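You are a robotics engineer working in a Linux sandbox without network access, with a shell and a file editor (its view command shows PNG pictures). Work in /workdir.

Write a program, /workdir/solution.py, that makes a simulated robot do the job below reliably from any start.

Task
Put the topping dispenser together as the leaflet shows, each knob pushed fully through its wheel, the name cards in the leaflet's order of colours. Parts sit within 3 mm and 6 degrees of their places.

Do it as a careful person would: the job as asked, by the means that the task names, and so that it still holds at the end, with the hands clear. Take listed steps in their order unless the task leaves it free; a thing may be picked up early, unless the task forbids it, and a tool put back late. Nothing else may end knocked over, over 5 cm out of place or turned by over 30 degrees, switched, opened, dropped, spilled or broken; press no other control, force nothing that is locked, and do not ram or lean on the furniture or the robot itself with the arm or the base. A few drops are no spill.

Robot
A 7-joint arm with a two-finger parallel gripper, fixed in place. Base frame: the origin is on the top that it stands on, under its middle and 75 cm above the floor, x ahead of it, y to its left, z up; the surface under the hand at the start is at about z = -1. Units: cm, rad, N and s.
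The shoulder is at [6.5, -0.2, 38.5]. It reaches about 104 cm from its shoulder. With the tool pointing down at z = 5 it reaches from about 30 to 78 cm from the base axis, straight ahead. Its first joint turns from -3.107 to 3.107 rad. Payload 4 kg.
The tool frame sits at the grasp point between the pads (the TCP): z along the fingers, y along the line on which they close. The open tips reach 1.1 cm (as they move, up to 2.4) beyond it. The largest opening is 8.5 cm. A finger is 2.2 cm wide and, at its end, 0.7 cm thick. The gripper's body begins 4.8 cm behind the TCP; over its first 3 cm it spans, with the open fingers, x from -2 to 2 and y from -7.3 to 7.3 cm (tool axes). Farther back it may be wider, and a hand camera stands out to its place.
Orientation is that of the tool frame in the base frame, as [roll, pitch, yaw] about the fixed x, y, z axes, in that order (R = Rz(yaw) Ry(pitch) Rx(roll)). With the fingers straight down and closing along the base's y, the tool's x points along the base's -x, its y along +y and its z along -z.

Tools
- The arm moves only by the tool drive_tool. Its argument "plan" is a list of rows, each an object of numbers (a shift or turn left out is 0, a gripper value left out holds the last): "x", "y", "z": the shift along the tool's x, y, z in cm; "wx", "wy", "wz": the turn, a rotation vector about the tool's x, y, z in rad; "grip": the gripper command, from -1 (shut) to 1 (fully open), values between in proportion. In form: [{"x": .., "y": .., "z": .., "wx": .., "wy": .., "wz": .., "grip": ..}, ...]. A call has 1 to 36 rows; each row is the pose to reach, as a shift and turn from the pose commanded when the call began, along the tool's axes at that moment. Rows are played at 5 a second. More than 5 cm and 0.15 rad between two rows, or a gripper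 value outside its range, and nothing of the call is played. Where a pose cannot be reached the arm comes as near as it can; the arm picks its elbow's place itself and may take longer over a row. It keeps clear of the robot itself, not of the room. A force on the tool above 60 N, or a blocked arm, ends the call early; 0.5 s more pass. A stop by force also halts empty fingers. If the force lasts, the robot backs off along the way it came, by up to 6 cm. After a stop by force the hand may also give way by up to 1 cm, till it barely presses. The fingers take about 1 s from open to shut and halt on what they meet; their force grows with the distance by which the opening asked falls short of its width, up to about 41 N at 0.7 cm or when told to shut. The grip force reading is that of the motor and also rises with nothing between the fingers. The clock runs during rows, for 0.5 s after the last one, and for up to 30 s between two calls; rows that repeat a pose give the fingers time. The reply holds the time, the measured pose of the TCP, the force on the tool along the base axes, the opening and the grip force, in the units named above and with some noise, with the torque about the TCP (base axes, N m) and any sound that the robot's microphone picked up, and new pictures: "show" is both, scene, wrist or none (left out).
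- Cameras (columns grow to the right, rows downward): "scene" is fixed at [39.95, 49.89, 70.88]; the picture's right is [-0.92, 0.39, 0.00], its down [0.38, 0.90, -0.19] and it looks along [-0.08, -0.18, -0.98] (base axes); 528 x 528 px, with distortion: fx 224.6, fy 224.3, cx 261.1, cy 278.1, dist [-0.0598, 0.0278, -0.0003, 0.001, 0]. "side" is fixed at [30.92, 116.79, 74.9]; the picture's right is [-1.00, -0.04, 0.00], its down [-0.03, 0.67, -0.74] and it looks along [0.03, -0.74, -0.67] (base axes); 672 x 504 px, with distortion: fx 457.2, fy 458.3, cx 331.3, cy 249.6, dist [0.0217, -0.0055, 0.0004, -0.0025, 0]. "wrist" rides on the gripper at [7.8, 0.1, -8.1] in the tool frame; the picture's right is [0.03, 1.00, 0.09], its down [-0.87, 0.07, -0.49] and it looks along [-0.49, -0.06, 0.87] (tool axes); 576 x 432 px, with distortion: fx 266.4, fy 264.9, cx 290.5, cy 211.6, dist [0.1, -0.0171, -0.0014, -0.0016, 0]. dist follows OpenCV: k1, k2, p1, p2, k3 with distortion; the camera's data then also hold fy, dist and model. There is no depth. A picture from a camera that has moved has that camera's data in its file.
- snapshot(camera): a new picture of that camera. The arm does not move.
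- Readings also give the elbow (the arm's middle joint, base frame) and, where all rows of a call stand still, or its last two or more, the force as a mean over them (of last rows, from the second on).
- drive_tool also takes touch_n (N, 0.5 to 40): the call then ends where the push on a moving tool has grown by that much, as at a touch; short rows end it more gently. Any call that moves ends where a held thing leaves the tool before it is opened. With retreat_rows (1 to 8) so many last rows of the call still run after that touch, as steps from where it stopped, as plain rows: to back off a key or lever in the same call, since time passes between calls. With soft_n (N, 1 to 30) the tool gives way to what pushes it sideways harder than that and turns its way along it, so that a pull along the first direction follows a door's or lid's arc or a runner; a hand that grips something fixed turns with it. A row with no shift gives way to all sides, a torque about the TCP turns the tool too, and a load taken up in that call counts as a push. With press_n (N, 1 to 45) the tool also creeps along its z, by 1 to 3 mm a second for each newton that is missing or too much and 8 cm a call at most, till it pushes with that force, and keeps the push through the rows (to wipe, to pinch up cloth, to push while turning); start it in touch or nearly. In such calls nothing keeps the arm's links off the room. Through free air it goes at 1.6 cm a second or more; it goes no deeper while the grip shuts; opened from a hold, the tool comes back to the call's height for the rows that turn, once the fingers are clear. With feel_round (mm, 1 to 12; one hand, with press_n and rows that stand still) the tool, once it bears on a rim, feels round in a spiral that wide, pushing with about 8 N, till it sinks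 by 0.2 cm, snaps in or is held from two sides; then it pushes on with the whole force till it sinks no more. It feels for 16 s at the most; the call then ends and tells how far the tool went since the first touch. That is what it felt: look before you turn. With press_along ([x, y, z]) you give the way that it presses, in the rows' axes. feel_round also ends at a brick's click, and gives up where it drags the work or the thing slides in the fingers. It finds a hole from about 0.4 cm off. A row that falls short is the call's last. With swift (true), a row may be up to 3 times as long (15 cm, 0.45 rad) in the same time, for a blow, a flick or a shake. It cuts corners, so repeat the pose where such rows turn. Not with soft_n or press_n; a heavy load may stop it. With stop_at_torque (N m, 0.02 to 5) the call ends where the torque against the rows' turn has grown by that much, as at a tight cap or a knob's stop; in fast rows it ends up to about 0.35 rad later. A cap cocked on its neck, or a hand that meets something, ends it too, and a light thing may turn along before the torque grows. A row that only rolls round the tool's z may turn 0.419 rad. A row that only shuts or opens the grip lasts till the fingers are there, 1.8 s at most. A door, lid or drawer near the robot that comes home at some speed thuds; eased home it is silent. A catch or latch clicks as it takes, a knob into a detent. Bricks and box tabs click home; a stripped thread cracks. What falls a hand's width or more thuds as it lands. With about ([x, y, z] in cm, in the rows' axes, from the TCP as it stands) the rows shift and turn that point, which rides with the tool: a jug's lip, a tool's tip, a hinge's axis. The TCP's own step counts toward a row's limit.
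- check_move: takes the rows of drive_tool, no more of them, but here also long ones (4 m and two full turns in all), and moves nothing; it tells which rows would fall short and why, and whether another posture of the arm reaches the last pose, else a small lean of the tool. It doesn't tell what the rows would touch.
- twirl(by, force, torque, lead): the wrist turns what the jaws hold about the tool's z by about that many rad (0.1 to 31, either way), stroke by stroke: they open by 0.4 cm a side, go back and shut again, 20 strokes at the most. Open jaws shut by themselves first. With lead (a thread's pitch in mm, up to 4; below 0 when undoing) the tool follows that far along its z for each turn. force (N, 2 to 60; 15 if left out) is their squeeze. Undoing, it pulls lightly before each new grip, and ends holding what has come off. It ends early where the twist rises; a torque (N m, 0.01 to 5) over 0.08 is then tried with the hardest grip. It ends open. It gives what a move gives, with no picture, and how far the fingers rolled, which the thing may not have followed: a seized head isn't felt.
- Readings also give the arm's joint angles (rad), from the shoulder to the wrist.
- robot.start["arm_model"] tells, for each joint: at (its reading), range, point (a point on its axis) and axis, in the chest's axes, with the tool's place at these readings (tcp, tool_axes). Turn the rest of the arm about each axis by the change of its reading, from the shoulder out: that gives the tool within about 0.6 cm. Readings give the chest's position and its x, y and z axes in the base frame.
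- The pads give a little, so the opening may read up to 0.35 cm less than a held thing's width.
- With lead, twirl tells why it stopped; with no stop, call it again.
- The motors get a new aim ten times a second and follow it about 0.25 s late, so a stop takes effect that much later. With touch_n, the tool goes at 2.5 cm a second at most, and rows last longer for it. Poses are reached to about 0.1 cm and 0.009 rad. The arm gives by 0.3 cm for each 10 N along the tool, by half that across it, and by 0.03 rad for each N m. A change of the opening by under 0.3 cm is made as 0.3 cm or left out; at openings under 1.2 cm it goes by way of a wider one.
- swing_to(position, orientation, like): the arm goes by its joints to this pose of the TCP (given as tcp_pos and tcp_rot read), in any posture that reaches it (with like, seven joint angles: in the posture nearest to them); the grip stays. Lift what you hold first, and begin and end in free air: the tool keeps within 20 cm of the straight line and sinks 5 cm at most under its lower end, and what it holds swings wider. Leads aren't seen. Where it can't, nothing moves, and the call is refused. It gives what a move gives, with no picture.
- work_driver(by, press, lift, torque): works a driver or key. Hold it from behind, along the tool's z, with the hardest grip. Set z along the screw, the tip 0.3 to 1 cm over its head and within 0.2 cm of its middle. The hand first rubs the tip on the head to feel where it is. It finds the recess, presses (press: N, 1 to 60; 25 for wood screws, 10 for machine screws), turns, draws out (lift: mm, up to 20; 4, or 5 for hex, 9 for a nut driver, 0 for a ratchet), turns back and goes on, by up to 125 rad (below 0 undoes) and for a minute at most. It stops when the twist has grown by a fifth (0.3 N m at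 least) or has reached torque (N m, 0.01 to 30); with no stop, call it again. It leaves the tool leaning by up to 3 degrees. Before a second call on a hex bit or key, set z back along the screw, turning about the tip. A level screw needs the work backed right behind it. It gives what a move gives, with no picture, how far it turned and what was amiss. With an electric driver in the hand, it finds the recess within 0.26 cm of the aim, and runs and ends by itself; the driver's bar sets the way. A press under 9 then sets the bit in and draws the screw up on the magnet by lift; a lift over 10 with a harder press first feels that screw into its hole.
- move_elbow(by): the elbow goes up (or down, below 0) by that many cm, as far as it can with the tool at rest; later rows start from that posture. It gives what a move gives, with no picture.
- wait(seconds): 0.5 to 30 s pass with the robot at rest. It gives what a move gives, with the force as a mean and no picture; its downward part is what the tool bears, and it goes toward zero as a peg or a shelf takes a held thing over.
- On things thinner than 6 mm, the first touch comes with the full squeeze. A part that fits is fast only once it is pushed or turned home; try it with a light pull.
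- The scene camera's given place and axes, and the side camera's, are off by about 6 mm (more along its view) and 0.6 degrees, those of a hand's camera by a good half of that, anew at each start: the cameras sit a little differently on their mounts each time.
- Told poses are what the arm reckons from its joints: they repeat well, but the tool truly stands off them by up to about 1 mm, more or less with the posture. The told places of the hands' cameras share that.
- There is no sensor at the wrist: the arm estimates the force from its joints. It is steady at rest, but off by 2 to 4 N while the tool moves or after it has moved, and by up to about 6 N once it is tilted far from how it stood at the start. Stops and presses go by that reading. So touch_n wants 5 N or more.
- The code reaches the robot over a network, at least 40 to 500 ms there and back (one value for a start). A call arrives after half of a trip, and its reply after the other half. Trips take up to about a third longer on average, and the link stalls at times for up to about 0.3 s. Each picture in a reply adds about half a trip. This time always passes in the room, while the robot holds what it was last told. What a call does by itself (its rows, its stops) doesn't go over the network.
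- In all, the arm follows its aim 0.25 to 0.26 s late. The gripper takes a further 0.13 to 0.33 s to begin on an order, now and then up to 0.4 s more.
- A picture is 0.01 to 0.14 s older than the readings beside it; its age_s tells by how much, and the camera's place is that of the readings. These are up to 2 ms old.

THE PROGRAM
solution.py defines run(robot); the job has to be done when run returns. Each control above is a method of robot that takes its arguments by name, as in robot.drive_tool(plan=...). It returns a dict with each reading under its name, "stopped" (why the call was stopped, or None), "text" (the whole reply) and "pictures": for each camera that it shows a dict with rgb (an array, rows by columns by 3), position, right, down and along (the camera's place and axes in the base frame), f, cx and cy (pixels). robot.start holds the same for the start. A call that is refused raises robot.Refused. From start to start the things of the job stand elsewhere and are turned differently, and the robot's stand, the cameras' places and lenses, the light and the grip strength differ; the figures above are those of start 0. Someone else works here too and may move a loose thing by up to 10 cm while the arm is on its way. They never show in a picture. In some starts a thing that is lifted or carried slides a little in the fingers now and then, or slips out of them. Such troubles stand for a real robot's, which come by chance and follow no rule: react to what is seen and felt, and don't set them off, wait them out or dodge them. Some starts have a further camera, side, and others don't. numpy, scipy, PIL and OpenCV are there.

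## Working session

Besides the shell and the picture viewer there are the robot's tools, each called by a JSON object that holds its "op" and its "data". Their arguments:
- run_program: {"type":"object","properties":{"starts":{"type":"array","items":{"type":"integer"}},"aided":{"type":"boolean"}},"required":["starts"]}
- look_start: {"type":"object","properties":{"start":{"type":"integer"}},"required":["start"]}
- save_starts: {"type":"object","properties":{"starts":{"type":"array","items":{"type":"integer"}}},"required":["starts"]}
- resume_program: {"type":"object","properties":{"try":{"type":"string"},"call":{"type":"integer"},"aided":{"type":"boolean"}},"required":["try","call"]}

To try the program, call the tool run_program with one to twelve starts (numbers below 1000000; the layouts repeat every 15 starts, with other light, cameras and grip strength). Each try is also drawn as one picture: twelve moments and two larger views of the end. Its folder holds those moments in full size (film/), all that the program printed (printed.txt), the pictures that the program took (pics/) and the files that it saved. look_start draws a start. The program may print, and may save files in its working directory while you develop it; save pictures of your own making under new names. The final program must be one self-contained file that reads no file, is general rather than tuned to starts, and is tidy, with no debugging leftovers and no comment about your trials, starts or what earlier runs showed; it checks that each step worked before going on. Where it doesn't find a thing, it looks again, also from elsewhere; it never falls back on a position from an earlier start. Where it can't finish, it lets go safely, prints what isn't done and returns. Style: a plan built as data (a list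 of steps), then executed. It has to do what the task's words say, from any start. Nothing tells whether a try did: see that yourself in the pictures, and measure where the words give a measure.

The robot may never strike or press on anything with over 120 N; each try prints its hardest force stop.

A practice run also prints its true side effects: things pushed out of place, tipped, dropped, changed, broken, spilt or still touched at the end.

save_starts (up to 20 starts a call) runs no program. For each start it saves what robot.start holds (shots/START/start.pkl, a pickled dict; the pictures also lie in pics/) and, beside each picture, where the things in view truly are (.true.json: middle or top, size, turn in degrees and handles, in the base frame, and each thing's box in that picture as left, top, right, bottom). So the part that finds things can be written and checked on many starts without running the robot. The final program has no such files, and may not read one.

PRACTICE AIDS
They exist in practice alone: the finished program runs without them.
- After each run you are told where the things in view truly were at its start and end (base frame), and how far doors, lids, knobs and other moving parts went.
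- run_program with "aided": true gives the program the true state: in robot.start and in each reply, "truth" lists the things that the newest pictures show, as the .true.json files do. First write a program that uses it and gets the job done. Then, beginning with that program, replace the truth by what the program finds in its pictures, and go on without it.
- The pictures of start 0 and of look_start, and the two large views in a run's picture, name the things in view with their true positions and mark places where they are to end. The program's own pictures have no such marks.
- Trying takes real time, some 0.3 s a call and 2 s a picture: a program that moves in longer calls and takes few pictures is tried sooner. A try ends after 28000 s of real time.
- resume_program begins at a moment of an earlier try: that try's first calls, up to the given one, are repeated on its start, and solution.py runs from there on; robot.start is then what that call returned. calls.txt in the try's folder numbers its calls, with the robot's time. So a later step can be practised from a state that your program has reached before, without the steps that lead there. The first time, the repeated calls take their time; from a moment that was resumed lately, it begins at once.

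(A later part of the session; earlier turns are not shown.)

```bash
cd /workdir && cat src/f_kinds.py src/g_bench.py src/h_hand.py
```

```text
# ----------------------------------------------------------------------------------------------
# How each kind of thing lies, is taken and goes in
# ----------------------------------------------------------------------------------------------

@dataclass(eq=False)
class Grasp:
    pose: np.ndarray  # of the tool, in the thing's frame
    width: float  # on which the fingers close
    opening: float  # with which they come
    cost: float  # above 0 for a grasp that serves only to lay the thing down another way


def pinches(contact, across, width, opening, depth, leans, copies=(np.eye(4),), cost=0.0):
    """Grasps that close along across on a contact, which then lies depth behind the fingertips.

    The fingers point down, leaned about the line on which they close by each of the leans (degrees).
    """
    grasps = []
    for lean, side, copy in itertools.product(leans, (1, -1), copies):
        along = rotation(across * lean * DEG) @ -Z
        pose = frame(contact - (tip_reach(width) - depth) * along, np.c_[np.cross(side * across, along), side * across, along])
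        grasps.append(Grasp(copy @ pose, width, opening, cost))
    return grasps


def pokes(contact, leans):
    """Tool poses at which the edge of the shut fingertips, leading along y, touches a contact."""
    edge = np.array([1.1, 0, tip_reach(0) - 0.45])
    return [frame(contact) @ turn(X, lean * DEG) @ turn(Z, math.pi / 2) @ POINTING_DOWN @ frame(-edge) @ side
            for lean in leans for side in turns(Z, 2)]


def lying(shape, *attitudes):
    """Each attitude, raised so that the shape rests on z = 0."""
    return [moved(attitude, -Z * apply(attitude, shape.corners)[:, 2].min()) for attitude in attitudes]


def both(first, second):
    return [a @ b for a in first for b in second]


@dataclass(eq=False)
class Kind:
    name: str
    shape: Shape
    hull: Shape  # what others keep clear of
    yaws: range  # degrees at which a search tries it
    rests: list = field(default_factory=lambda: [np.eye(4)])  # how it can lie on the table; the usual way first
    sign: Shape = None  # what a search looks for, if not all of it
    lookalikes: list = field(default_factory=lambda: [np.eye(4)])  # turns that a search doesn't tell apart
    twins: list = field(default_factory=lambda: [np.eye(4)])  # turns that leave it as it is
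    glances: int = 2  # in how many views a search tries each spot
    wobble: float = 0.3  # degrees by which it may lie off level
    margin: float = 0.4
    grasps: list = ()
    squeeze: float = 1.0  # cm by which the opening asked falls short of its width
    count: int = 3
    host: "Kind" = None
    seat: tuple = (0, 0, 0)  # its place in the host's frame
    way_in: tuple = (0, 0, 0)  # from where it is let go to where it is just free of the host
    short: tuple = (0, 0, 0)  # from its place to where it is let go; the rest is a push
    play: float = 0.1  # its room to each side as it goes in
    standoff: float = 0.5  # the least distance from the host at which it doesn't hide it
    twist: float = 0.0  # by how much it is turned to and fro about its y axis as it goes in
    pushes: list = ()  # tool poses at which the shut fingers touch it for that push


def make_kinds():
    quarter, half = math.pi / 2, math.pi
    every_lean, upright = range(-180, 180, 15), np.eye(4)
    stand = Kind("stand", stand_shape(), Shape([box(17, 4.6, (0, STAND_TOP)), box(17, (-7.2, 0), (6.2, RAIL_TOP)),
                                                box(17, (-7.2, 0), (0, 0.4))]), range(0, 360, 8),
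                 lookalikes=[shift(k * PITCH) for k in (0, -1, 1)], margin=0.15, count=1)
    tray = Kind("tray", tray_shape(), tray_shape(), range(0, 360, 10), margin=0.0,
                lookalikes=[upright, shift(y=-11.2) @ turn(Z, half)], count=1)
    leaflet = Kind("leaflet", leaflet_shape(), Shape([prism([(0, 0), (15, 26.3), (20, 26.3), (20, 0)], 0, 20.7)], 2),
                   range(0, 360, 8), sign=leaflet_shape((0, 20.7), (0, 9.5)), glances=3, margin=1.0, count=1)

    catcher = Kind("crumb catcher", catcher_shape(), Shape([box(14.85, 5.6, (0, 1.6))]), range(0, 180, 6),
                   twins=turns(Z, 2), grasps=pinches(-5.45 * Y + 1.15 * Z, Y, 0.3, 2.4, 0.6, [0, -20, 20], turns(Z, 2)),
                   count=1, host=stand, seat=(0, -2.55, STAND_FLOOR), short=(0, -4.5, 0.2), way_in=(0, -5.7, 0),
                   pushes=pokes((0, -5.6, 0.7), [10, 17]))

    shape = chute_shape()
    walls = mirrored([box((2.5, 2.8), 2.8, (SPIGOT, CHUTE_TOP))], X) + mirrored([box(2.5, (2, 2.8), (SPIGOT, 6.3)),
                                                                               box(2.5, (2.5, 2.8), (6.3, CHUTE_TOP))], Y)
    chute = Kind("chute", shape, Shape(walls + [box(2.1, 1.6, (0, SPIGOT))]), range(0, 360, 15),
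                 lying(shape, upright, turn(X, quarter), turn(X, half)), lookalikes=turns(Z, 4)[:2], twins=turns(Z, 2),
                 grasps=pinches(4.5 * Z, X, 5.6, 7.2, 1.2, every_lean, turns(Z, 4)[:2]),
                 host=stand, seat=(0, 0, STAND_TOP - SPIGOT), way_in=(0, 0, SPIGOT))

    shape = wheel_shape()
    wheel = Kind("wheel", shape, Shape([prism(polygon(2.3, 6), 1, 1.85), box(0.8, 2.4, 0.8)]), range(0, 180, 20),
                 lying(shape, upright, turn(X, quarter)), lookalikes=turns(Z, 12)[:6],
                 twins=both(turns(Z, 2), turns(Y, 6)),
                 grasps=pinches(1.95 * Z, X, 2.45, 4.0, 0.65, range(-30, 31, 10), turns(Y, 6))
                 + pinches(0 * Z, Y, 4.8, 6.4, 0.9, every_lean, cost=0.5)
                 + pinches(0 * Z, X, 4.6, 6.2, 0.9, every_lean, turns(Y, 3), cost=1.0),
                 host=chute, seat=(0, 0, AXLE_HEIGHT), way_in=(0, 0, 3.6))

    shape = knob_shape()
    knob = Kind("knob", shape, Shape([prism(polygon(1.7, 8), 1, (-4.35, -2.4)), box(0.5, (-2.4, KNOB_TIP), 0.5)]),
                range(0, 360, 12), lying(shape, turn(X, -11 * DEG), upright, turn(X, quarter)), twins=turns(Y, 6),
                lookalikes=[shift(y=KNOB_HEAD) @ turn(Z, k * 14 * DEG) @ shift(y=-KNOB_HEAD) for k in range(-3, 4)],
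                wobble=2.5, margin=0.2,
                grasps=pinches(KNOB_HEAD * Y + 1.3 * Z, Y, 1.95, 3.1, 0.5, [0], turns(Y, 36))
                + pinches(KNOB_HEAD * Y, X, 3.3, 4.9, 0.5, range(-45, 46, 15), turns(Y, 12), cost=1.0),
                host=chute, seat=(0, -2.8 - KNOB_SHOULDER, AXLE_HEIGHT), way_in=(0, -5.7, 0), twist=22 * DEG)

    shape = hopper_shape()
    hopper = Kind("hopper", shape, Shape([box(3.25, 3.25, (0, 2)), box(4.3, 4.3, (2, HOPPER_TOP))]), range(0, 360, 15),
                  lying(shape, upright, turn(X, quarter), turn(X, half)), twins=turns(Z, 4), glances=3, margin=0.3,
                  grasps=pinches(-4.15 * Y + 10 * Z, Y, 0.3, 2.6, 1.5, range(-50, 51, 10), turns(Z, 4))
                  + pinches(0.5 * Z, X, 6.5, 8.0, 0.4, range(135, 226, 15), turns(Z, 4)[:2], cost=1.0),
                  host=chute, seat=(0, 0, CHUTE_TOP - COLLAR_DEPTH), way_in=(0, 0, COLLAR_DEPTH), standoff=3.0)

    shape = lid_shape()
    lid = Kind("lid", shape, Shape([box(4.4, 4.4, (0, 1.3)), box(1.2, 1.2, (1.3, 3.3))]), range(0, 360, 15),
               lying(shape, upright, turn(X, half - 24 * DEG)), twins=turns(Z, 4),
               grasps=pinches(2.7 * Z, X, 2.4, 4.4, 0.85, range(-40, 41, 10), turns(Z, 24)[:12]),
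               host=hopper, seat=(0, 0, HOPPER_TOP - LIP), way_in=(0, 0, LIP))

    cards = {}
    for colour, rgb in CARD_COLOURS.items():
        shape = card_shape(rgb)
        cards[colour] = Kind(colour + " card", shape, card_shape(rgb), range(0, 360, 12),
                             lying(shape, upright, turn(X, quarter)), twins=turns(Z, 2), margin=0.1,
                             grasps=pinches(2.75 * Z, X, 5.6, 6.4, 0.7, range(-60, 61, 5)), squeeze=0.3, count=1,
                             host=stand, seat=(0, SLOT_Y, RAIL_TOP - 1.2), way_in=(0, 0, 1.2), play=0.07)
    return stand, tray, leaflet, catcher, chute, wheel, knob, hopper, lid, cards


STAND, TRAY, LEAFLET, CATCHER, CHUTE, WHEEL, KNOB, HOPPER, LID, CARDS = make_kinds()
ROBOT_PIECES = [box((-10, 12.5), (-12.5, 21.7), (-2, 11)), prism(polygon(5.2, 8) + SHOULDER[:2], 2, (11, 33)),
                prism(polygon(3.5, 8) + (-4.5, 17.2), 2, (11, 90))]
ROBOT = Kind("robot", Shape([Piece(piece.corners, finish=VAGUE) for piece in ROBOT_PIECES]), Shape(ROBOT_PIECES, 2),
             range(0), margin=0.8)

# ----------------------------------------------------------------------------------------------
# What is known to be on the table
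# ----------------------------------------------------------------------------------------------

class Part(Body):
    def __init__(self, kind, pose):
        super().__init__(kind.shape, pose)
        self.kind, self.bay = kind, None

    @property
    def middle(self):
        return apply(self.place, self.kind.hull.middle)

    @property
    def corners(self):
        return apply(self.place, self.kind.hull.corners)


class Room:
    """The hulls that the hand and what it holds have to keep clear of."""

    def __init__(self, parts, floor):
        self.floor, self.hulls = floor, [part.kind.hull for part in parts]
        self.inverses = [inverse(part.place) for part in parts]
        self.margins = [part.kind.margin if part.on is None else 0.0 for part in parts]
        self.middles = np.array([apply(part.place, part.kind.hull.middle) for part in parts])
        self.radii = np.array([hull.radius for hull in self.hulls]) + self.margins
        self.tall = [k for k, part in enumerate(parts) if part.kind is not ROBOT and part.corners[:, 2].max() > 15]

    def gap(self, pose, shape, most=2.0):
        """The least room round a shape at a pose, up to most."""
        most = min((shape.corners @ pose[2, :3]).min() + pose[2, 3] - self.floor, most)
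        for k in np.flatnonzero(shape.distance(apply(inverse(pose), self.middles)) - self.radii < most):
            most = self.hulls[k].gap(shape, self.inverses[k] @ pose, most + self.margins[k]) - self.margins[k]
        return most

    def hand_gap(self, pose, opening, most=2.0):
        """The least room round the hand and the forearm, up to most."""
        forearm = apply(forearm_pose(joints_for(pose)), np.outer(np.linspace(0, FOREARM, 9), Z))
        for k in self.tall:
            most = min(self.hulls[k].distance(apply(self.inverses[k], forearm)).min() - 6, most)
        return self.gap(pose, hand_shape(round(opening, 1)), most)


@dataclass
class Region:
    """Where a search looks: in squares round some spots."""
    spots: np.ndarray
    slide: float  # half the side of a square
    rests: list = None  # how the thing lies there, if not as it usually does on the table
    ground: list = ()
    height: float = 0.1  # by how much its height may be off
    wobble: float = 0.0  # degrees by which it may lean


def squares(pose, x, y, slide, **more):
    """The region that covers a stretch of the table, given in the frame of a pose."""
    ticks = 2 * slide * np.arange(-8, 9)
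    spots = pose[:3, 3] + np.array(list(itertools.product(ticks, ticks, [0])))
    low, high = np.transpose([span(x), span(y)]) + [[-0.7 * slide], [0.7 * slide]]
    local = apply(inverse(pose), spots)[:, :2]
    return Region(spots[((local > low) & (local < high)).all(1)], slide, **more)


class Bench:
    """The things on the table, as the pictures have shown them."""

    SURE = 0.45

    def __init__(self):
        self.parts, self.stand, self.table = [Part(ROBOT, np.eye(4))], None, -1.0
        self.headroom = 0.0  # kept over the table for things that haven't been found yet
        self.spots = []  # where things have lain, so that one can be laid down there

    def of(self, kind):
        return [part for part in self.parts if part.kind is kind]

    def loose(self, kind):
        return [part for part in self.of(kind) if part.on is None]

    def missing(self, kind):
        return kind.count - len(self.of(kind))

    def fitted(self, kind, bay):
        return next((part for part in self.of(kind) if part.bay == bay), None)

    def host(self, kind, bay):
        return self.stand if kind.host is STAND else self.fitted(kind.host, bay)

    def seat(self, kind, bay):
        """Where a part of a kind belongs in a bay."""
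        return self.host(kind, bay).place @ shift(bay * PITCH if kind.host is STAND else 0) @ frame(kind.seat)

    def room(self, *leave_out):
        return Room([part for part in self.parts if part not in leave_out], self.table + self.headroom)

    def clutter_height(self, poses):
        """The top of the tallest loose part that someone may have moved under some tool poses."""
        way = np.array(poses)[:, :2, 3]
        return max([self.table + self.headroom] + [part.corners[:, 2].max() for part in self.parts if part.kind.host
                                                   and part.on is None and cdist(way, part.corners[:, :2]).min() < 16])

    def level(self):
        """Sets the stand level, and takes the table's height from it."""
        self.stand.pose = frame(self.stand.pose[:3, 3]) @ turn(Z, heading(self.stand.pose))
        self.table = self.stand.pose[2, 3]

    def tiles(self, x, y, size):
        """The middles of squares that cover a stretch of the table, given in the stand's frame."""
        ticks = [np.linspace(low + size / 2, high - size / 2, math.ceil((high - low) / size)) for low, high in (x, y)]
        return apply(self.stand.pose, [(a, b, 0) for k, a in enumerate(ticks[0]) for b in ticks[1][::(-1) ** k]])

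    def best_views(self, views, middle, radius, count):
        """The views that show a patch nearest, steepest and least hidden."""
        def badness(view):
            sight = view.pose[:3, 3] - middle
            return np.linalg.norm(sight) / min(unit(sight)[2], 0.9) ** 3 * (6 - 5 * view.share_seen(patch, screens))

        patch = middle + np.c_[np.vstack([polygon(radius, 10), polygon(radius / 2, 5)]), np.zeros(15)]
        screens = [part for part in self.parts if part.kind in (ROBOT, STAND, LEAFLET)]
        return sorted((view for view in views if view.shows(view.project(middle))), key=badness)[:count]

    def settle(self, part, views, height=0.1, lookalikes=(np.eye(4),), wobble=0.0):
        """Fits a loose part to some views, starting from each of some turns. Returns how well it agrees."""
        def belief(cm, degrees):
            return Belief(part, (cm, cm, height), (wobble, wobble, degrees), frame(part.middle))

        wobble = max(wobble, part.kind.wobble)
        start, guesses, outcomes = part.pose, [], [(0.0, part.pose)]
        for lookalike in lookalikes:
            part.pose = start @ lookalike
            guesses.append((seek(views, belief(0.5, min(30 / part.shape.radius, 10)), self.parts), part.pose))
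        for share, part.pose in sorted(guesses, key=lambda guess: -guess[0])[:2]:
            if share > 0.35:
                seek(views, belief(0.25, 15 / part.shape.radius), self.parts, 8)
                outcomes.append((fit([(view, part) for view in views], [belief(0.5, 5)], self.parts), part.pose))
        agreement, part.pose = max(outcomes, key=lambda outcome: outcome[0])
        return agreement

    def overlaps(self, part):
        return any(np.linalg.norm(other.middle - part.middle) < 2.2
                   or other.kind.hull.distance(apply(inverse(other.place), [part.middle]))[0] < 0
                   for other in self.parts if other is not part and other.kind is not TRAY)

    def search(self, kind, views, region, count=1):
        """Looks for things of a kind in a region, and adds up to count of them."""
        sign, slide, candidates = kind.sign or kind.shape, region.slide, []
        for spot, rest in itertools.product(region.spots, region.rests or kind.rests[:1]):
            body = Body(sign, moved(rest, (*(spot - apply(rest, sign.middle))[:2], self.table)))
            for view in self.best_views(views, apply(body.pose, sign.middle), 0.7 * (slide + sign.radius), kind.glances):
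                candidates += matches(view, body, distinct_yaws(kind, rest), slide, self.parts, region.ground)
        tried, found = [], []
        for likeness, pose in sorted(candidates, key=lambda candidate: -candidate[0]):
            part = Part(kind, pose)
            if len(tried) < 5 + 4 * count and not self.overlaps(part) and \
                    all(cm > 0.7 or rad > 0.2 for cm, rad in (apart(pose, other) for other in tried)):
                tried.append(pose)
                nearest = self.best_views(views, apply(pose, sign.middle), sign.radius, 3)
                found.append((self.settle(part, nearest, region.height, kind.lookalikes, region.wobble), likeness, part))
        added = []
        for agreement, likeness, part in sorted(found, key=lambda entry: -entry[0] ** 2 * entry[1]):
            if agreement > self.SURE and len(added) < count and not self.overlaps(part):
                part.merit = agreement, likeness
                added.append(part)
                self.parts.append(part)
        return added


def distinct_yaws(kind, rest):
    """The kind's yaws, without those at which it would look as at an earlier one."""
    repeats = [rotation_vector((rest @ twin @ inverse(rest))[:3, :3]) for twin in kind.twins]
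    period = min([abs(w[2]) for w in repeats if abs(w[2]) > 0.1 and math.hypot(*w[:2]) < 0.01] + [2 * math.pi])
    return [yaw * DEG for yaw in kind.yaws if yaw * DEG < period - 0.01]

# ----------------------------------------------------------------------------------------------
# The hand: where it may go, and what its camera sees
# ----------------------------------------------------------------------------------------------

SIGHT = rotation(-15 * DEG * Y) @ Z  # between the fingertips and the top of the picture, in the tool frame
LEANS = [np.eye(4)] + [turn(rotation(Z * way * DEG) @ X, lean * DEG)
                       for lean in (15, 30, 45) for way in range(0, 360, 45)]
ATTITUDES = both(turns(Z, 16), [POINTING_DOWN @ lean for lean in LEANS])


def within_reach(pose):
    """The pose, drawn in or pushed out as far as the arm needs."""
    out = pose[:3, 3] - WRIST_TO_TCP * pose[:3, 2] - SHOULDER
    radius = math.hypot(*out[:2])
    least, most = (math.sqrt(max(stretch ** 2 - out[2] ** 2, 16.0 ** 2)) for stretch in (27.0, 72.0))
    return moved(pose, out * (1, 1, 0) * (clamp(radius, least, most) / radius - 1))


class Hand:
    ROOMY = 1.5

    def __init__(self, robot, bench):
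        self.arm, self.bench, self.camera = Arm(robot), bench, Camera()
        self.mount = inverse(self.arm.pose) @ told_pose(robot.start["pictures"]["wrist"])
        self.held = None

    def gap(self, pose, room):
        """The room round the hand and what it holds."""
        gap = room.hand_gap(pose, self.arm.opening)
        return gap if self.held is None else room.gap(pose @ self.held.pose, self.held.kind.hull, gap)

    def lowest(self, pose):
        """The height of the lowest point of the hand and what it holds."""
        corners = [hand_shape(round(self.arm.opening, 1)).corners]
        if self.held is not None:
            corners.append(apply(self.held.pose, self.held.kind.hull.corners))
        return apply(pose, np.vstack(corners))[:, 2].min()

    def route(self, goal):
        """The two corners of the lowest clear way to a pose that leads up, across and down."""
        room, start, now = self.bench.room(), self.arm.pose, self.arm.joints
        needs = [min(self.gap(pose, room), self.ROOMY) - 0.2 for pose in (start, goal)]
        for height in (0, 8, 13, 18, 24, 30, 36, 44):
            up, down = (pose if pose[2, 3] > height - 1 else within_reach(moved(pose, Z * (height - pose[2, 3])))
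                        for pose in (start, goal))
            if strain(joints_for(down)) < math.inf:
                across = [pose for pose, _ in sweep(up, now if up is start else now + wrapped(joints_for(up) - now), down)]
                short = len(across) < 3
                legs = ((steps_between(start, up, 3), needs[0]), (steps_between(down, goal, 3), needs[1]),
                        (across, min(needs) if short else self.ROOMY - 0.2))
                if (short or min(map(self.lowest, across)) > self.bench.clutter_height(across) + 0.7) and \
                        all(self.gap(pose, room) > need for leg, need in legs for pose in leg):
                    return up, down
        raise Trouble("there is no clear way for the hand")

    def go(self, goal, before_descent=None):
        arm = self.arm
        up, down = self.route(goal)
        while up is not arm.pose and arm.follow([up]):
            up, down = self.route(goal)
        arrived = up is arm.pose and arm.swing(down)
        if arrived and down is not goal:
            if before_descent:
                before_descent()
            arrived = arm.follow([goal], 3, 1)
        if not arrived:
            raise Trouble(f"the arm didn't get there ({arm.stopped or 'out of reach'})")

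    def look(self):
        picture = self.arm.robot.snapshot(camera="wrist")["pictures"]["wrist"]
        riders = [Body(finger_shape(round(self.arm.opening, 1)), told_pose(picture) @ inverse(self.mount))]
        if self.held is not None:
            self.held.on = riders[0]
            riders.append(self.held)
        return View(picture, self.camera, riders)

    def look_at(self, target, distance, dislike):
        """Looks at a point from the free pose that is least disliked."""
        room, now, options = self.bench.room(), self.arm.joints, []
        for attitude in ATTITUDES:
            pose = moved(attitude, target - attitude[:3, :3] @ (self.mount[:3, 3] + distance * SIGHT))
            joints = joints_for(pose)
            if strain(joints) < math.inf:
                options.append((dislike(pose) + 0.3 * strain(joints) + 0.1 * np.abs(joints - now).max(), pose))
        for _, pose in sorted(options, key=lambda option: option[0]):
            if self.gap(pose, room) > self.ROOMY:
                self.go(pose)
                return self.look()
        raise Trouble("the camera can't be brought into place")


def along(direction):
    """Dislikes poses by how far their line of sight is from a direction."""
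    return lambda pose: np.linalg.norm(pose[:3, :3] @ SIGHT - unit(np.array(direction, float)))


def unlike(earlier, direction=(0, 0, 0)):
    """Dislikes poses by how like they are to one of some earlier ones, and by how far they look off a direction."""
    def contrast(pose, other):
        change = pose - other
        return np.linalg.norm(change[2, :3]) + 0.5 * np.linalg.norm(change[:2, 0]) + np.linalg.norm(change[:2, 2])

    return lambda pose: 3 * along(direction)(pose) - min((contrast(pose, other) for other in earlier), default=0)
```

```bash
cd /workdir && cat src/i_survey.py src/j_choice.py src/l_run.py
```

```text
# ----------------------------------------------------------------------------------------------
# Looking round for the things
# ----------------------------------------------------------------------------------------------

BAYS = (-1, 0, 1)
WORK_AREA = (-52, 60), (-42, 24)  # in the stand's frame
ON_TABLE, ON_TRAY = [TRAY, CATCHER, LID, CHUTE, WHEEL, HOPPER], [*CARDS.values(), KNOB]


class Survey:
    def __init__(self, hand):
        self.hand, self.bench, self.views = hand, hand.bench, []

    def take_stock(self):
        bench = self.bench
        bench.headroom = 29.0
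        self.find_stand()
        self.overlook(33, 42, -Z)
        self.calibrate()
        if not self.find([LEAFLET], lambda kind: [squares(bench.stand.pose, (-30, 66), (-6, 44), 14)]):
            raise Trouble("the leaflet wasn't found")
        bench.headroom = 13.0
        self.circle_stand()
        self.calibrate()
        self.find(ON_TABLE, self.anywhere)
        bench.headroom = 0.0
        for tray in bench.of(TRAY):
            for direction in ((0, 0.6, -1), (0, -0.4, -1)):
                self.glance(tray.middle, 26, along(tray.pose[:3, :3] @ direction))
        for kind in ON_TRAY:
            for region in self.on_tray(kind):
                bench.search(kind, self.views, region, kind.count)
        self.find(ON_TABLE + ON_TRAY, self.however)
        for part in bench.parts:
            if part.kind in ON_TABLE[1:]:
                bench.spots += [moved(part.pose, x * part.pose[:3, 0])[:2, 3] for x in (-9, 0, 9) if abs(x) < part.shape.high[0]]

    def look_again(self, spot):
        """Looks round a spot, and searches for whatever is missing or no longer where it was."""
        def near(kind):
            return self.on_tray(kind) + [squares(frame(spot), 12, 12, 14 if kind.shape.radius > 10 else 6, **self.fallen(kind))]

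        bench, self.views, spot = self.bench, [], np.array([*spot[:2], self.bench.table])
        bench.headroom = 13.0
        for direction in ((0, 0, -1), (0.5, 0.3, -1), (-0.5, 0.3, -1), (0, -0.5, -1)):
            self.glance(spot, 34, along(bench.stand.pose[:3, :3] @ direction))
        for part in [part for part in bench.parts if part.kind in ON_TABLE + ON_TRAY and part.on is None]:
            others = [other for other in bench.parts if other is not part and other.kind is not TRAY]
            views = [view for view in self.views if view.share_seen(part.corners, others) > 0.9]
            if len(views) > 1 and bench.settle(part, views) < bench.SURE:
                bench.parts.remove(part)
        self.check_stand()
        self.search(ON_TABLE + ON_TRAY, near)
        self.find(ON_TABLE + ON_TRAY, self.however)
        bench.headroom = 0.0

    def check_stand(self):
        """Follows the stand, with all that is on it, if it has been moved."""
        bench, stand, before, everything = self.bench, self.bench.stand, self.bench.stand.pose, self.bench.parts
        views = [view for view in self.views if view.share_seen(stand.corners) > 0.6]
        if len(views) > 1 and bench.settle(stand, views, 0.01) < bench.SURE:
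            bench.parts = [part for part in everything if stand not in (part, part.on)]
            found = bench.search(STAND, views, squares(before, 0, 0, 14, height=0.01))
            stand.pose, bench.parts = found[0].pose if found else before, everything

    def glance(self, target, distance, dislike):
        with contextlib.suppress(Trouble):
            self.views.append(self.hand.look_at(target, distance, dislike))

    def overlook(self, spacing, distance, direction):
        for spot in self.bench.tiles(*WORK_AREA, spacing):
            self.glance(spot, distance, along(self.bench.stand.pose[:3, :3] @ direction))

    def circle_stand(self):
        poses = []
        for bay in (0, 1, 1, 0, -1, -1):
            self.glance(apply(self.bench.stand.pose, (bay * 7, -2, 7)), 24, unlike(poses))
            poses.append(self.hand.arm.pose)

    def find_stand(self):
        """Sweeps high over the table till the stand shows."""
        bench, side = self.bench, math.copysign(1, self.hand.arm.pose[1, 3])
        region = squares(shift(34), 14, 42, 14, height=0.8)
        for bearing in (25, 60, -25, 0, -60, 90, -90):
            facing = frame(SHOULDER * (1, 1, 0)) @ turn(Z, side * bearing * DEG)
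            self.hand.go(facing @ shift(46, 0, 40) @ turn(Z, side * 90 * DEG) @ turn(Y, -15 * DEG) @ POINTING_DOWN)
            self.views.append(self.hand.look())
            for stand in bench.search(STAND, self.views[-1:], region):
                self.glance(stand.middle, 42, along(-Z))
                if bench.settle(stand, self.views[-1:], 0.8, STAND.lookalikes) > 0.6:
                    bench.stand = stand
                    return bench.level()
                bench.parts.remove(stand)
        raise Trouble("the stand wasn't found")

    def calibrate(self):
        """Finds the camera's error of mounting and the table's height from all views of the stand."""
        bench = self.bench
        beliefs = [Belief(bench.stand, 1.5, (0.02, 0.02, 3)), Belief(self.hand.camera, (0.3, 0.3, 0.6), 0.4)]
        for reaches in ((16, 12, 8, 5), (8, 4, 2.5, 2)):
            agreement = fit([(view, bench.stand) for view in self.views], beliefs, bench.parts, reaches)
        if agreement < bench.SURE:
            raise Trouble("the stand can't be made out")
        bench.level()

    def anywhere(self, kind, **how):
        return [squares(self.bench.stand.pose, *WORK_AREA, 14 if kind.shape.radius > 10 else 7, **how)]

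    def on_tray(self, kind):
        y, z, slide = (-7, 2.25, 4.5) if kind is KNOB else (0, 0.4, 2)
        return [Region(apply(tray.pose, [(x, y, 0) for x in (-7.6, 0, 7.6)]), slide, [shift(z=z)], [tray])
                for tray in self.bench.of(TRAY) if kind in ON_TRAY]

    @staticmethod
    def fallen(kind):
        return dict(rests=kind.rests, height=0.4, wobble=25 / kind.shape.radius)

    def however(self, kind):
        return self.on_tray(kind) + self.anywhere(kind, **self.fallen(kind))

    def search(self, kinds, where):
        """Searches the views for the missing things of some kinds. True if none is missing then."""
        for kind in kinds:
            for region in where(kind):
                if self.bench.missing(kind):
                    self.bench.search(kind, self.views, region, self.bench.missing(kind))
        return not any(map(self.bench.missing, kinds))

    def find(self, kinds, where):
        """Searches, and takes more views from elsewhere while things are missing."""
        for direction in ((0.3, 0.4, -1), (-0.3, -0.3, -1)):
            if self.search(kinds, where):
                return True
            self.overlook(25, 36, direction)
        return self.search(kinds, where)

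    def read_colours(self):
        """The cards' colours in the leaflet's picture from above, from left to right."""
        def hue(colour):
            return np.log(colour) - np.log(colour).mean()

        def colour_at(x, y, half_width):
            patch = np.stack([*np.meshgrid(np.linspace(-half_width, half_width, 25) + x, np.linspace(-0.15, 0.15, 5) + y),
                              np.zeros((5, 25))], -1)
            return np.median(sample(view.rgb, view.project(apply(leaflet.pose @ LEAFLET_PAGE, patch))).mean(0), 0) + 1

        leaflet, = self.bench.of(LEAFLET)
        for direction, distance in (((0, 0.6, -1), 22), ((0.3, 0.4, -1), 19), ((-0.3, 0.9, -1), 25), ((0, 0.2, -1), 30)):
            self.glance(apply(leaflet.pose @ LEAFLET_PAGE, LEAFLET_STRIPS[1]), distance,
                        along(leaflet.pose[:3, :3] @ direction))
            view = self.views[-1]
            self.bench.settle(leaflet, [view] + self.bench.best_views(self.views[:-1], leaflet.middle, 15, 2))
            grey = np.median([colour_at(x, y, 0.6) for x, y, _ in np.array(LEAFLET_STRIPS[:2]) + 2.8 * X], 0)
            hues = [hue(colour_at(x, y, 1.2) / grey) for x, y, _ in LEAFLET_STRIPS]
            for order in itertools.permutations(CARD_COLOURS):
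                if all(seen @ unit(hue(CARD_COLOURS[name])) > max(0.75 * np.linalg.norm(seen), 0.04)
                       for seen, name in zip(hues, order)):
                    return order
        raise Trouble("the leaflet's order of colours can't be read")

# ----------------------------------------------------------------------------------------------
# Choosing a part, a grasp and a way round to put it
# ----------------------------------------------------------------------------------------------

HOVER, LIFT, STANDOFF = 7.0, 2.5, 3.0


@dataclass(eq=False)
class Target:
    pose: np.ndarray  # where a part is let go
    way_out: np.ndarray  # from there to where it is just free
    final: bool = True  # False on the table

    def offset(self, standoff):
        return self.way_out + standoff * unit(self.way_out)


@dataclass
class Transfer:
    part: Part
    grasp: Grasp
    target: Target
    twin: np.ndarray
    cost: float


def backed(tool, cm=HOVER):
    return tool @ shift(z=-cm)


def release_opening(width):
    return max(width + 0.7, 1.3)


def effort(tool, offset):
    """How awkward it is to be at a pose, to back off from it and to move from it by an offset."""
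    if tilt(tool) > 62 * DEG:
        return math.inf
    return 3 * tilt(tool) ** 2 + max(strain(joints_for(pose)) for pose in (tool, backed(tool), moved(tool, offset)))


def crowding(tool, offset, opening, room):
    """How near the hand comes to things meanwhile."""
    gap = 0.8
    for pose in (tool, *(backed(tool, cm) for cm in (1, 2.5, 4.5, HOVER)), moved(tool, offset / 2), moved(tool, offset)):
        gap = room.hand_gap(pose, opening, gap)
        if gap < 0.08:
            return math.inf
    return 2 * (0.8 - gap) ** 2


class Chooser:
    """Weighs the ways to move one of some like parts."""

    def __init__(self, bench, parts):
        self.bench, self.parts, self.kind = bench, parts, parts[0].kind
        self.rooms, self.crowdings = {part: bench.room(part) for part in parts}, {}
        self.takes = [(grasp, part, effort(part.place @ grasp.pose, LIFT * Z)) for grasp in self.kind.grasps
                      for part in parts]
        self.takes = [take for take in self.takes if take[2] < math.inf]

    def crowding(self, part, tool, offset, opening):
        key = part, (tool.round(3) + 0.0).tobytes(), opening
        if key not in self.crowdings:
            self.crowdings[key] = crowding(tool, offset, opening, self.rooms[part])
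        return self.crowdings[key]

    def options(self, target):
        twists = (-self.kind.twist, self.kind.twist) if self.kind.twist and target.final else (0,)
        for grasp, takes in itertools.groupby(self.takes, key=lambda take: take[0]):
            if not (grasp.cost and target.final):
                puts = [(twin, max(effort(target.pose @ turn(Y, twist) @ twin @ grasp.pose, target.offset(STANDOFF))
                                   for twist in twists)) for twin in self.kind.twins]
                for (_, part, take), (twin, put) in itertools.product(takes, puts):
                    if put < math.inf:
                        turning = 0.5 * apart(part.place, target.pose @ twin)[1]
                        yield Transfer(part, grasp, target, twin, grasp.cost + take + put + turning)

    def transfer(self, target):
        """The easiest way to bring a part to a target in one grasp, or None."""
        best = None
        for option in sorted(self.options(target), key=lambda option: option.cost):
            if best and option.cost > best.cost:
                break
            part, grasp = option.part, option.grasp
            take, put = part.place @ grasp.pose, target.pose @ option.twin @ grasp.pose
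            if self.kind.twist and target.final:
                put = moved(put, unit(target.way_out))  # at the very end a finger may graze the chute
            option.cost += self.crowding(part, take, LIFT * Z, grasp.opening)
            if option.cost < math.inf:
                option.cost += (self.crowding(part, put, target.offset(STANDOFF), release_opening(grasp.width))
                                + 0.03 * np.abs(joints_for(take) - joints_for(put)).max())
            if option.cost < (best.cost if best else math.inf):
                best = option
        return best

    def detour(self, target):
        """A way to lay a part on the table so that it can go to a target from there, or at least lies better."""
        for rest in self.kind.rests:
            for stop in itertools.islice(table_places(self.bench, self.kind, rest), 48):
                if rest is not self.kind.rests[0] or Chooser(self.bench, [Part(self.kind, stop.pose)]).transfer(target):
                    transfer = self.transfer(stop)
                    if transfer:
                        return transfer
        raise Trouble("no grasp brings it there")


def table_places(bench, kind, attitude):
    """Free places on the table for a part in an attitude, the handiest first."""
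    room, attitude = bench.room(), lying(kind.shape, attitude)[0]
    attitude = moved(attitude, -apply(attitude, kind.shape.middle) * (1, 1, 0))
    spots = [frame((*spot, bench.table)) for spot in bench.spots]
    for spot in sorted(spots, key=lambda spot: abs(math.hypot(*spot[:2, 3]) - 50) - 4 * room.gap(
            moved(spot @ attitude, 6 * Z), kind.hull, 6)):
        for yaw in (0, 45, -45, 90, -90, 135, -135, 180):
            pose = spot @ turn(Z, heading(bench.stand.pose) + yaw * DEG) @ attitude
            if Room(bench.parts, -math.inf).gap(pose, kind.hull) > 1:
                yield Target(pose, 0.3 * Z, final=False)

# ----------------------------------------------------------------------------------------------
# The job
# ----------------------------------------------------------------------------------------------

TRIES = 8


def make_plan(colours):
    """The leaflet's steps, in its order."""
    stack = (CHUTE, WHEEL, KNOB, HOPPER, LID)
    return ([Step(CATCHER, 0)] + [Step(kind, bay, stack[:k]) for k, kind in enumerate(stack) for bay in BAYS]
            + [Step(CARDS[colour], bay) for bay, colour in zip(BAYS, colours)])


class Job:
    def __init__(self, robot):
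        self.bench = Bench()
        self.hand = Hand(robot, self.bench)
        self.survey, self.fitter = Survey(self.hand), Fitter(self.hand)

    def carry_out(self, step):
        """Works at a step till it is seen to be done. Returns None, or why it isn't."""
        if not all(self.bench.fitted(kind, step.bay) for kind in step.needs):
            return "an earlier part is missing"
        reason = "it couldn't be taken the right way"
        for _ in range(TRIES):
            try:
                self.empty_hand()
                if self.fitter.advance(step):
                    return None
            except Trouble as trouble:
                reason = str(trouble)
                self.recover()
                if not (self.bench.loose(step.kind) or self.bench.fitted(step.kind, step.bay) or self.hand.held):
                    break
        return reason

    def empty_hand(self):
        if self.hand.arm.holding:
            self.fitter.put_aside()
        self.hand.held = None

    def recover(self):
        """Frees the hand and sees how things stand where the trouble was."""
        spot = self.hand.arm.pose[:3, 3]
        for _ in range(2):
            with contextlib.suppress(Trouble):
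                self.empty_hand()
                return self.survey.look_again(spot)

    def finish(self):
        """Leaves the hand empty and high above everything."""
        with contextlib.suppress(Trouble):
            self.empty_hand()
            pose = self.hand.arm.pose
            self.hand.go(within_reach(moved(pose, Z * max(36 - pose[2, 3], 0))))


def run(robot):
    job = Job(robot)
    try:
        job.survey.take_stock()
        plan = make_plan(job.survey.read_colours())
    except Trouble as trouble:
        plan = []
        print(f"Nothing is done: {trouble}.")
    for step in plan:
        reason = job.carry_out(step)
        if reason:
            print(f"Not done: {step}: {reason}.")
    job.finish()
```

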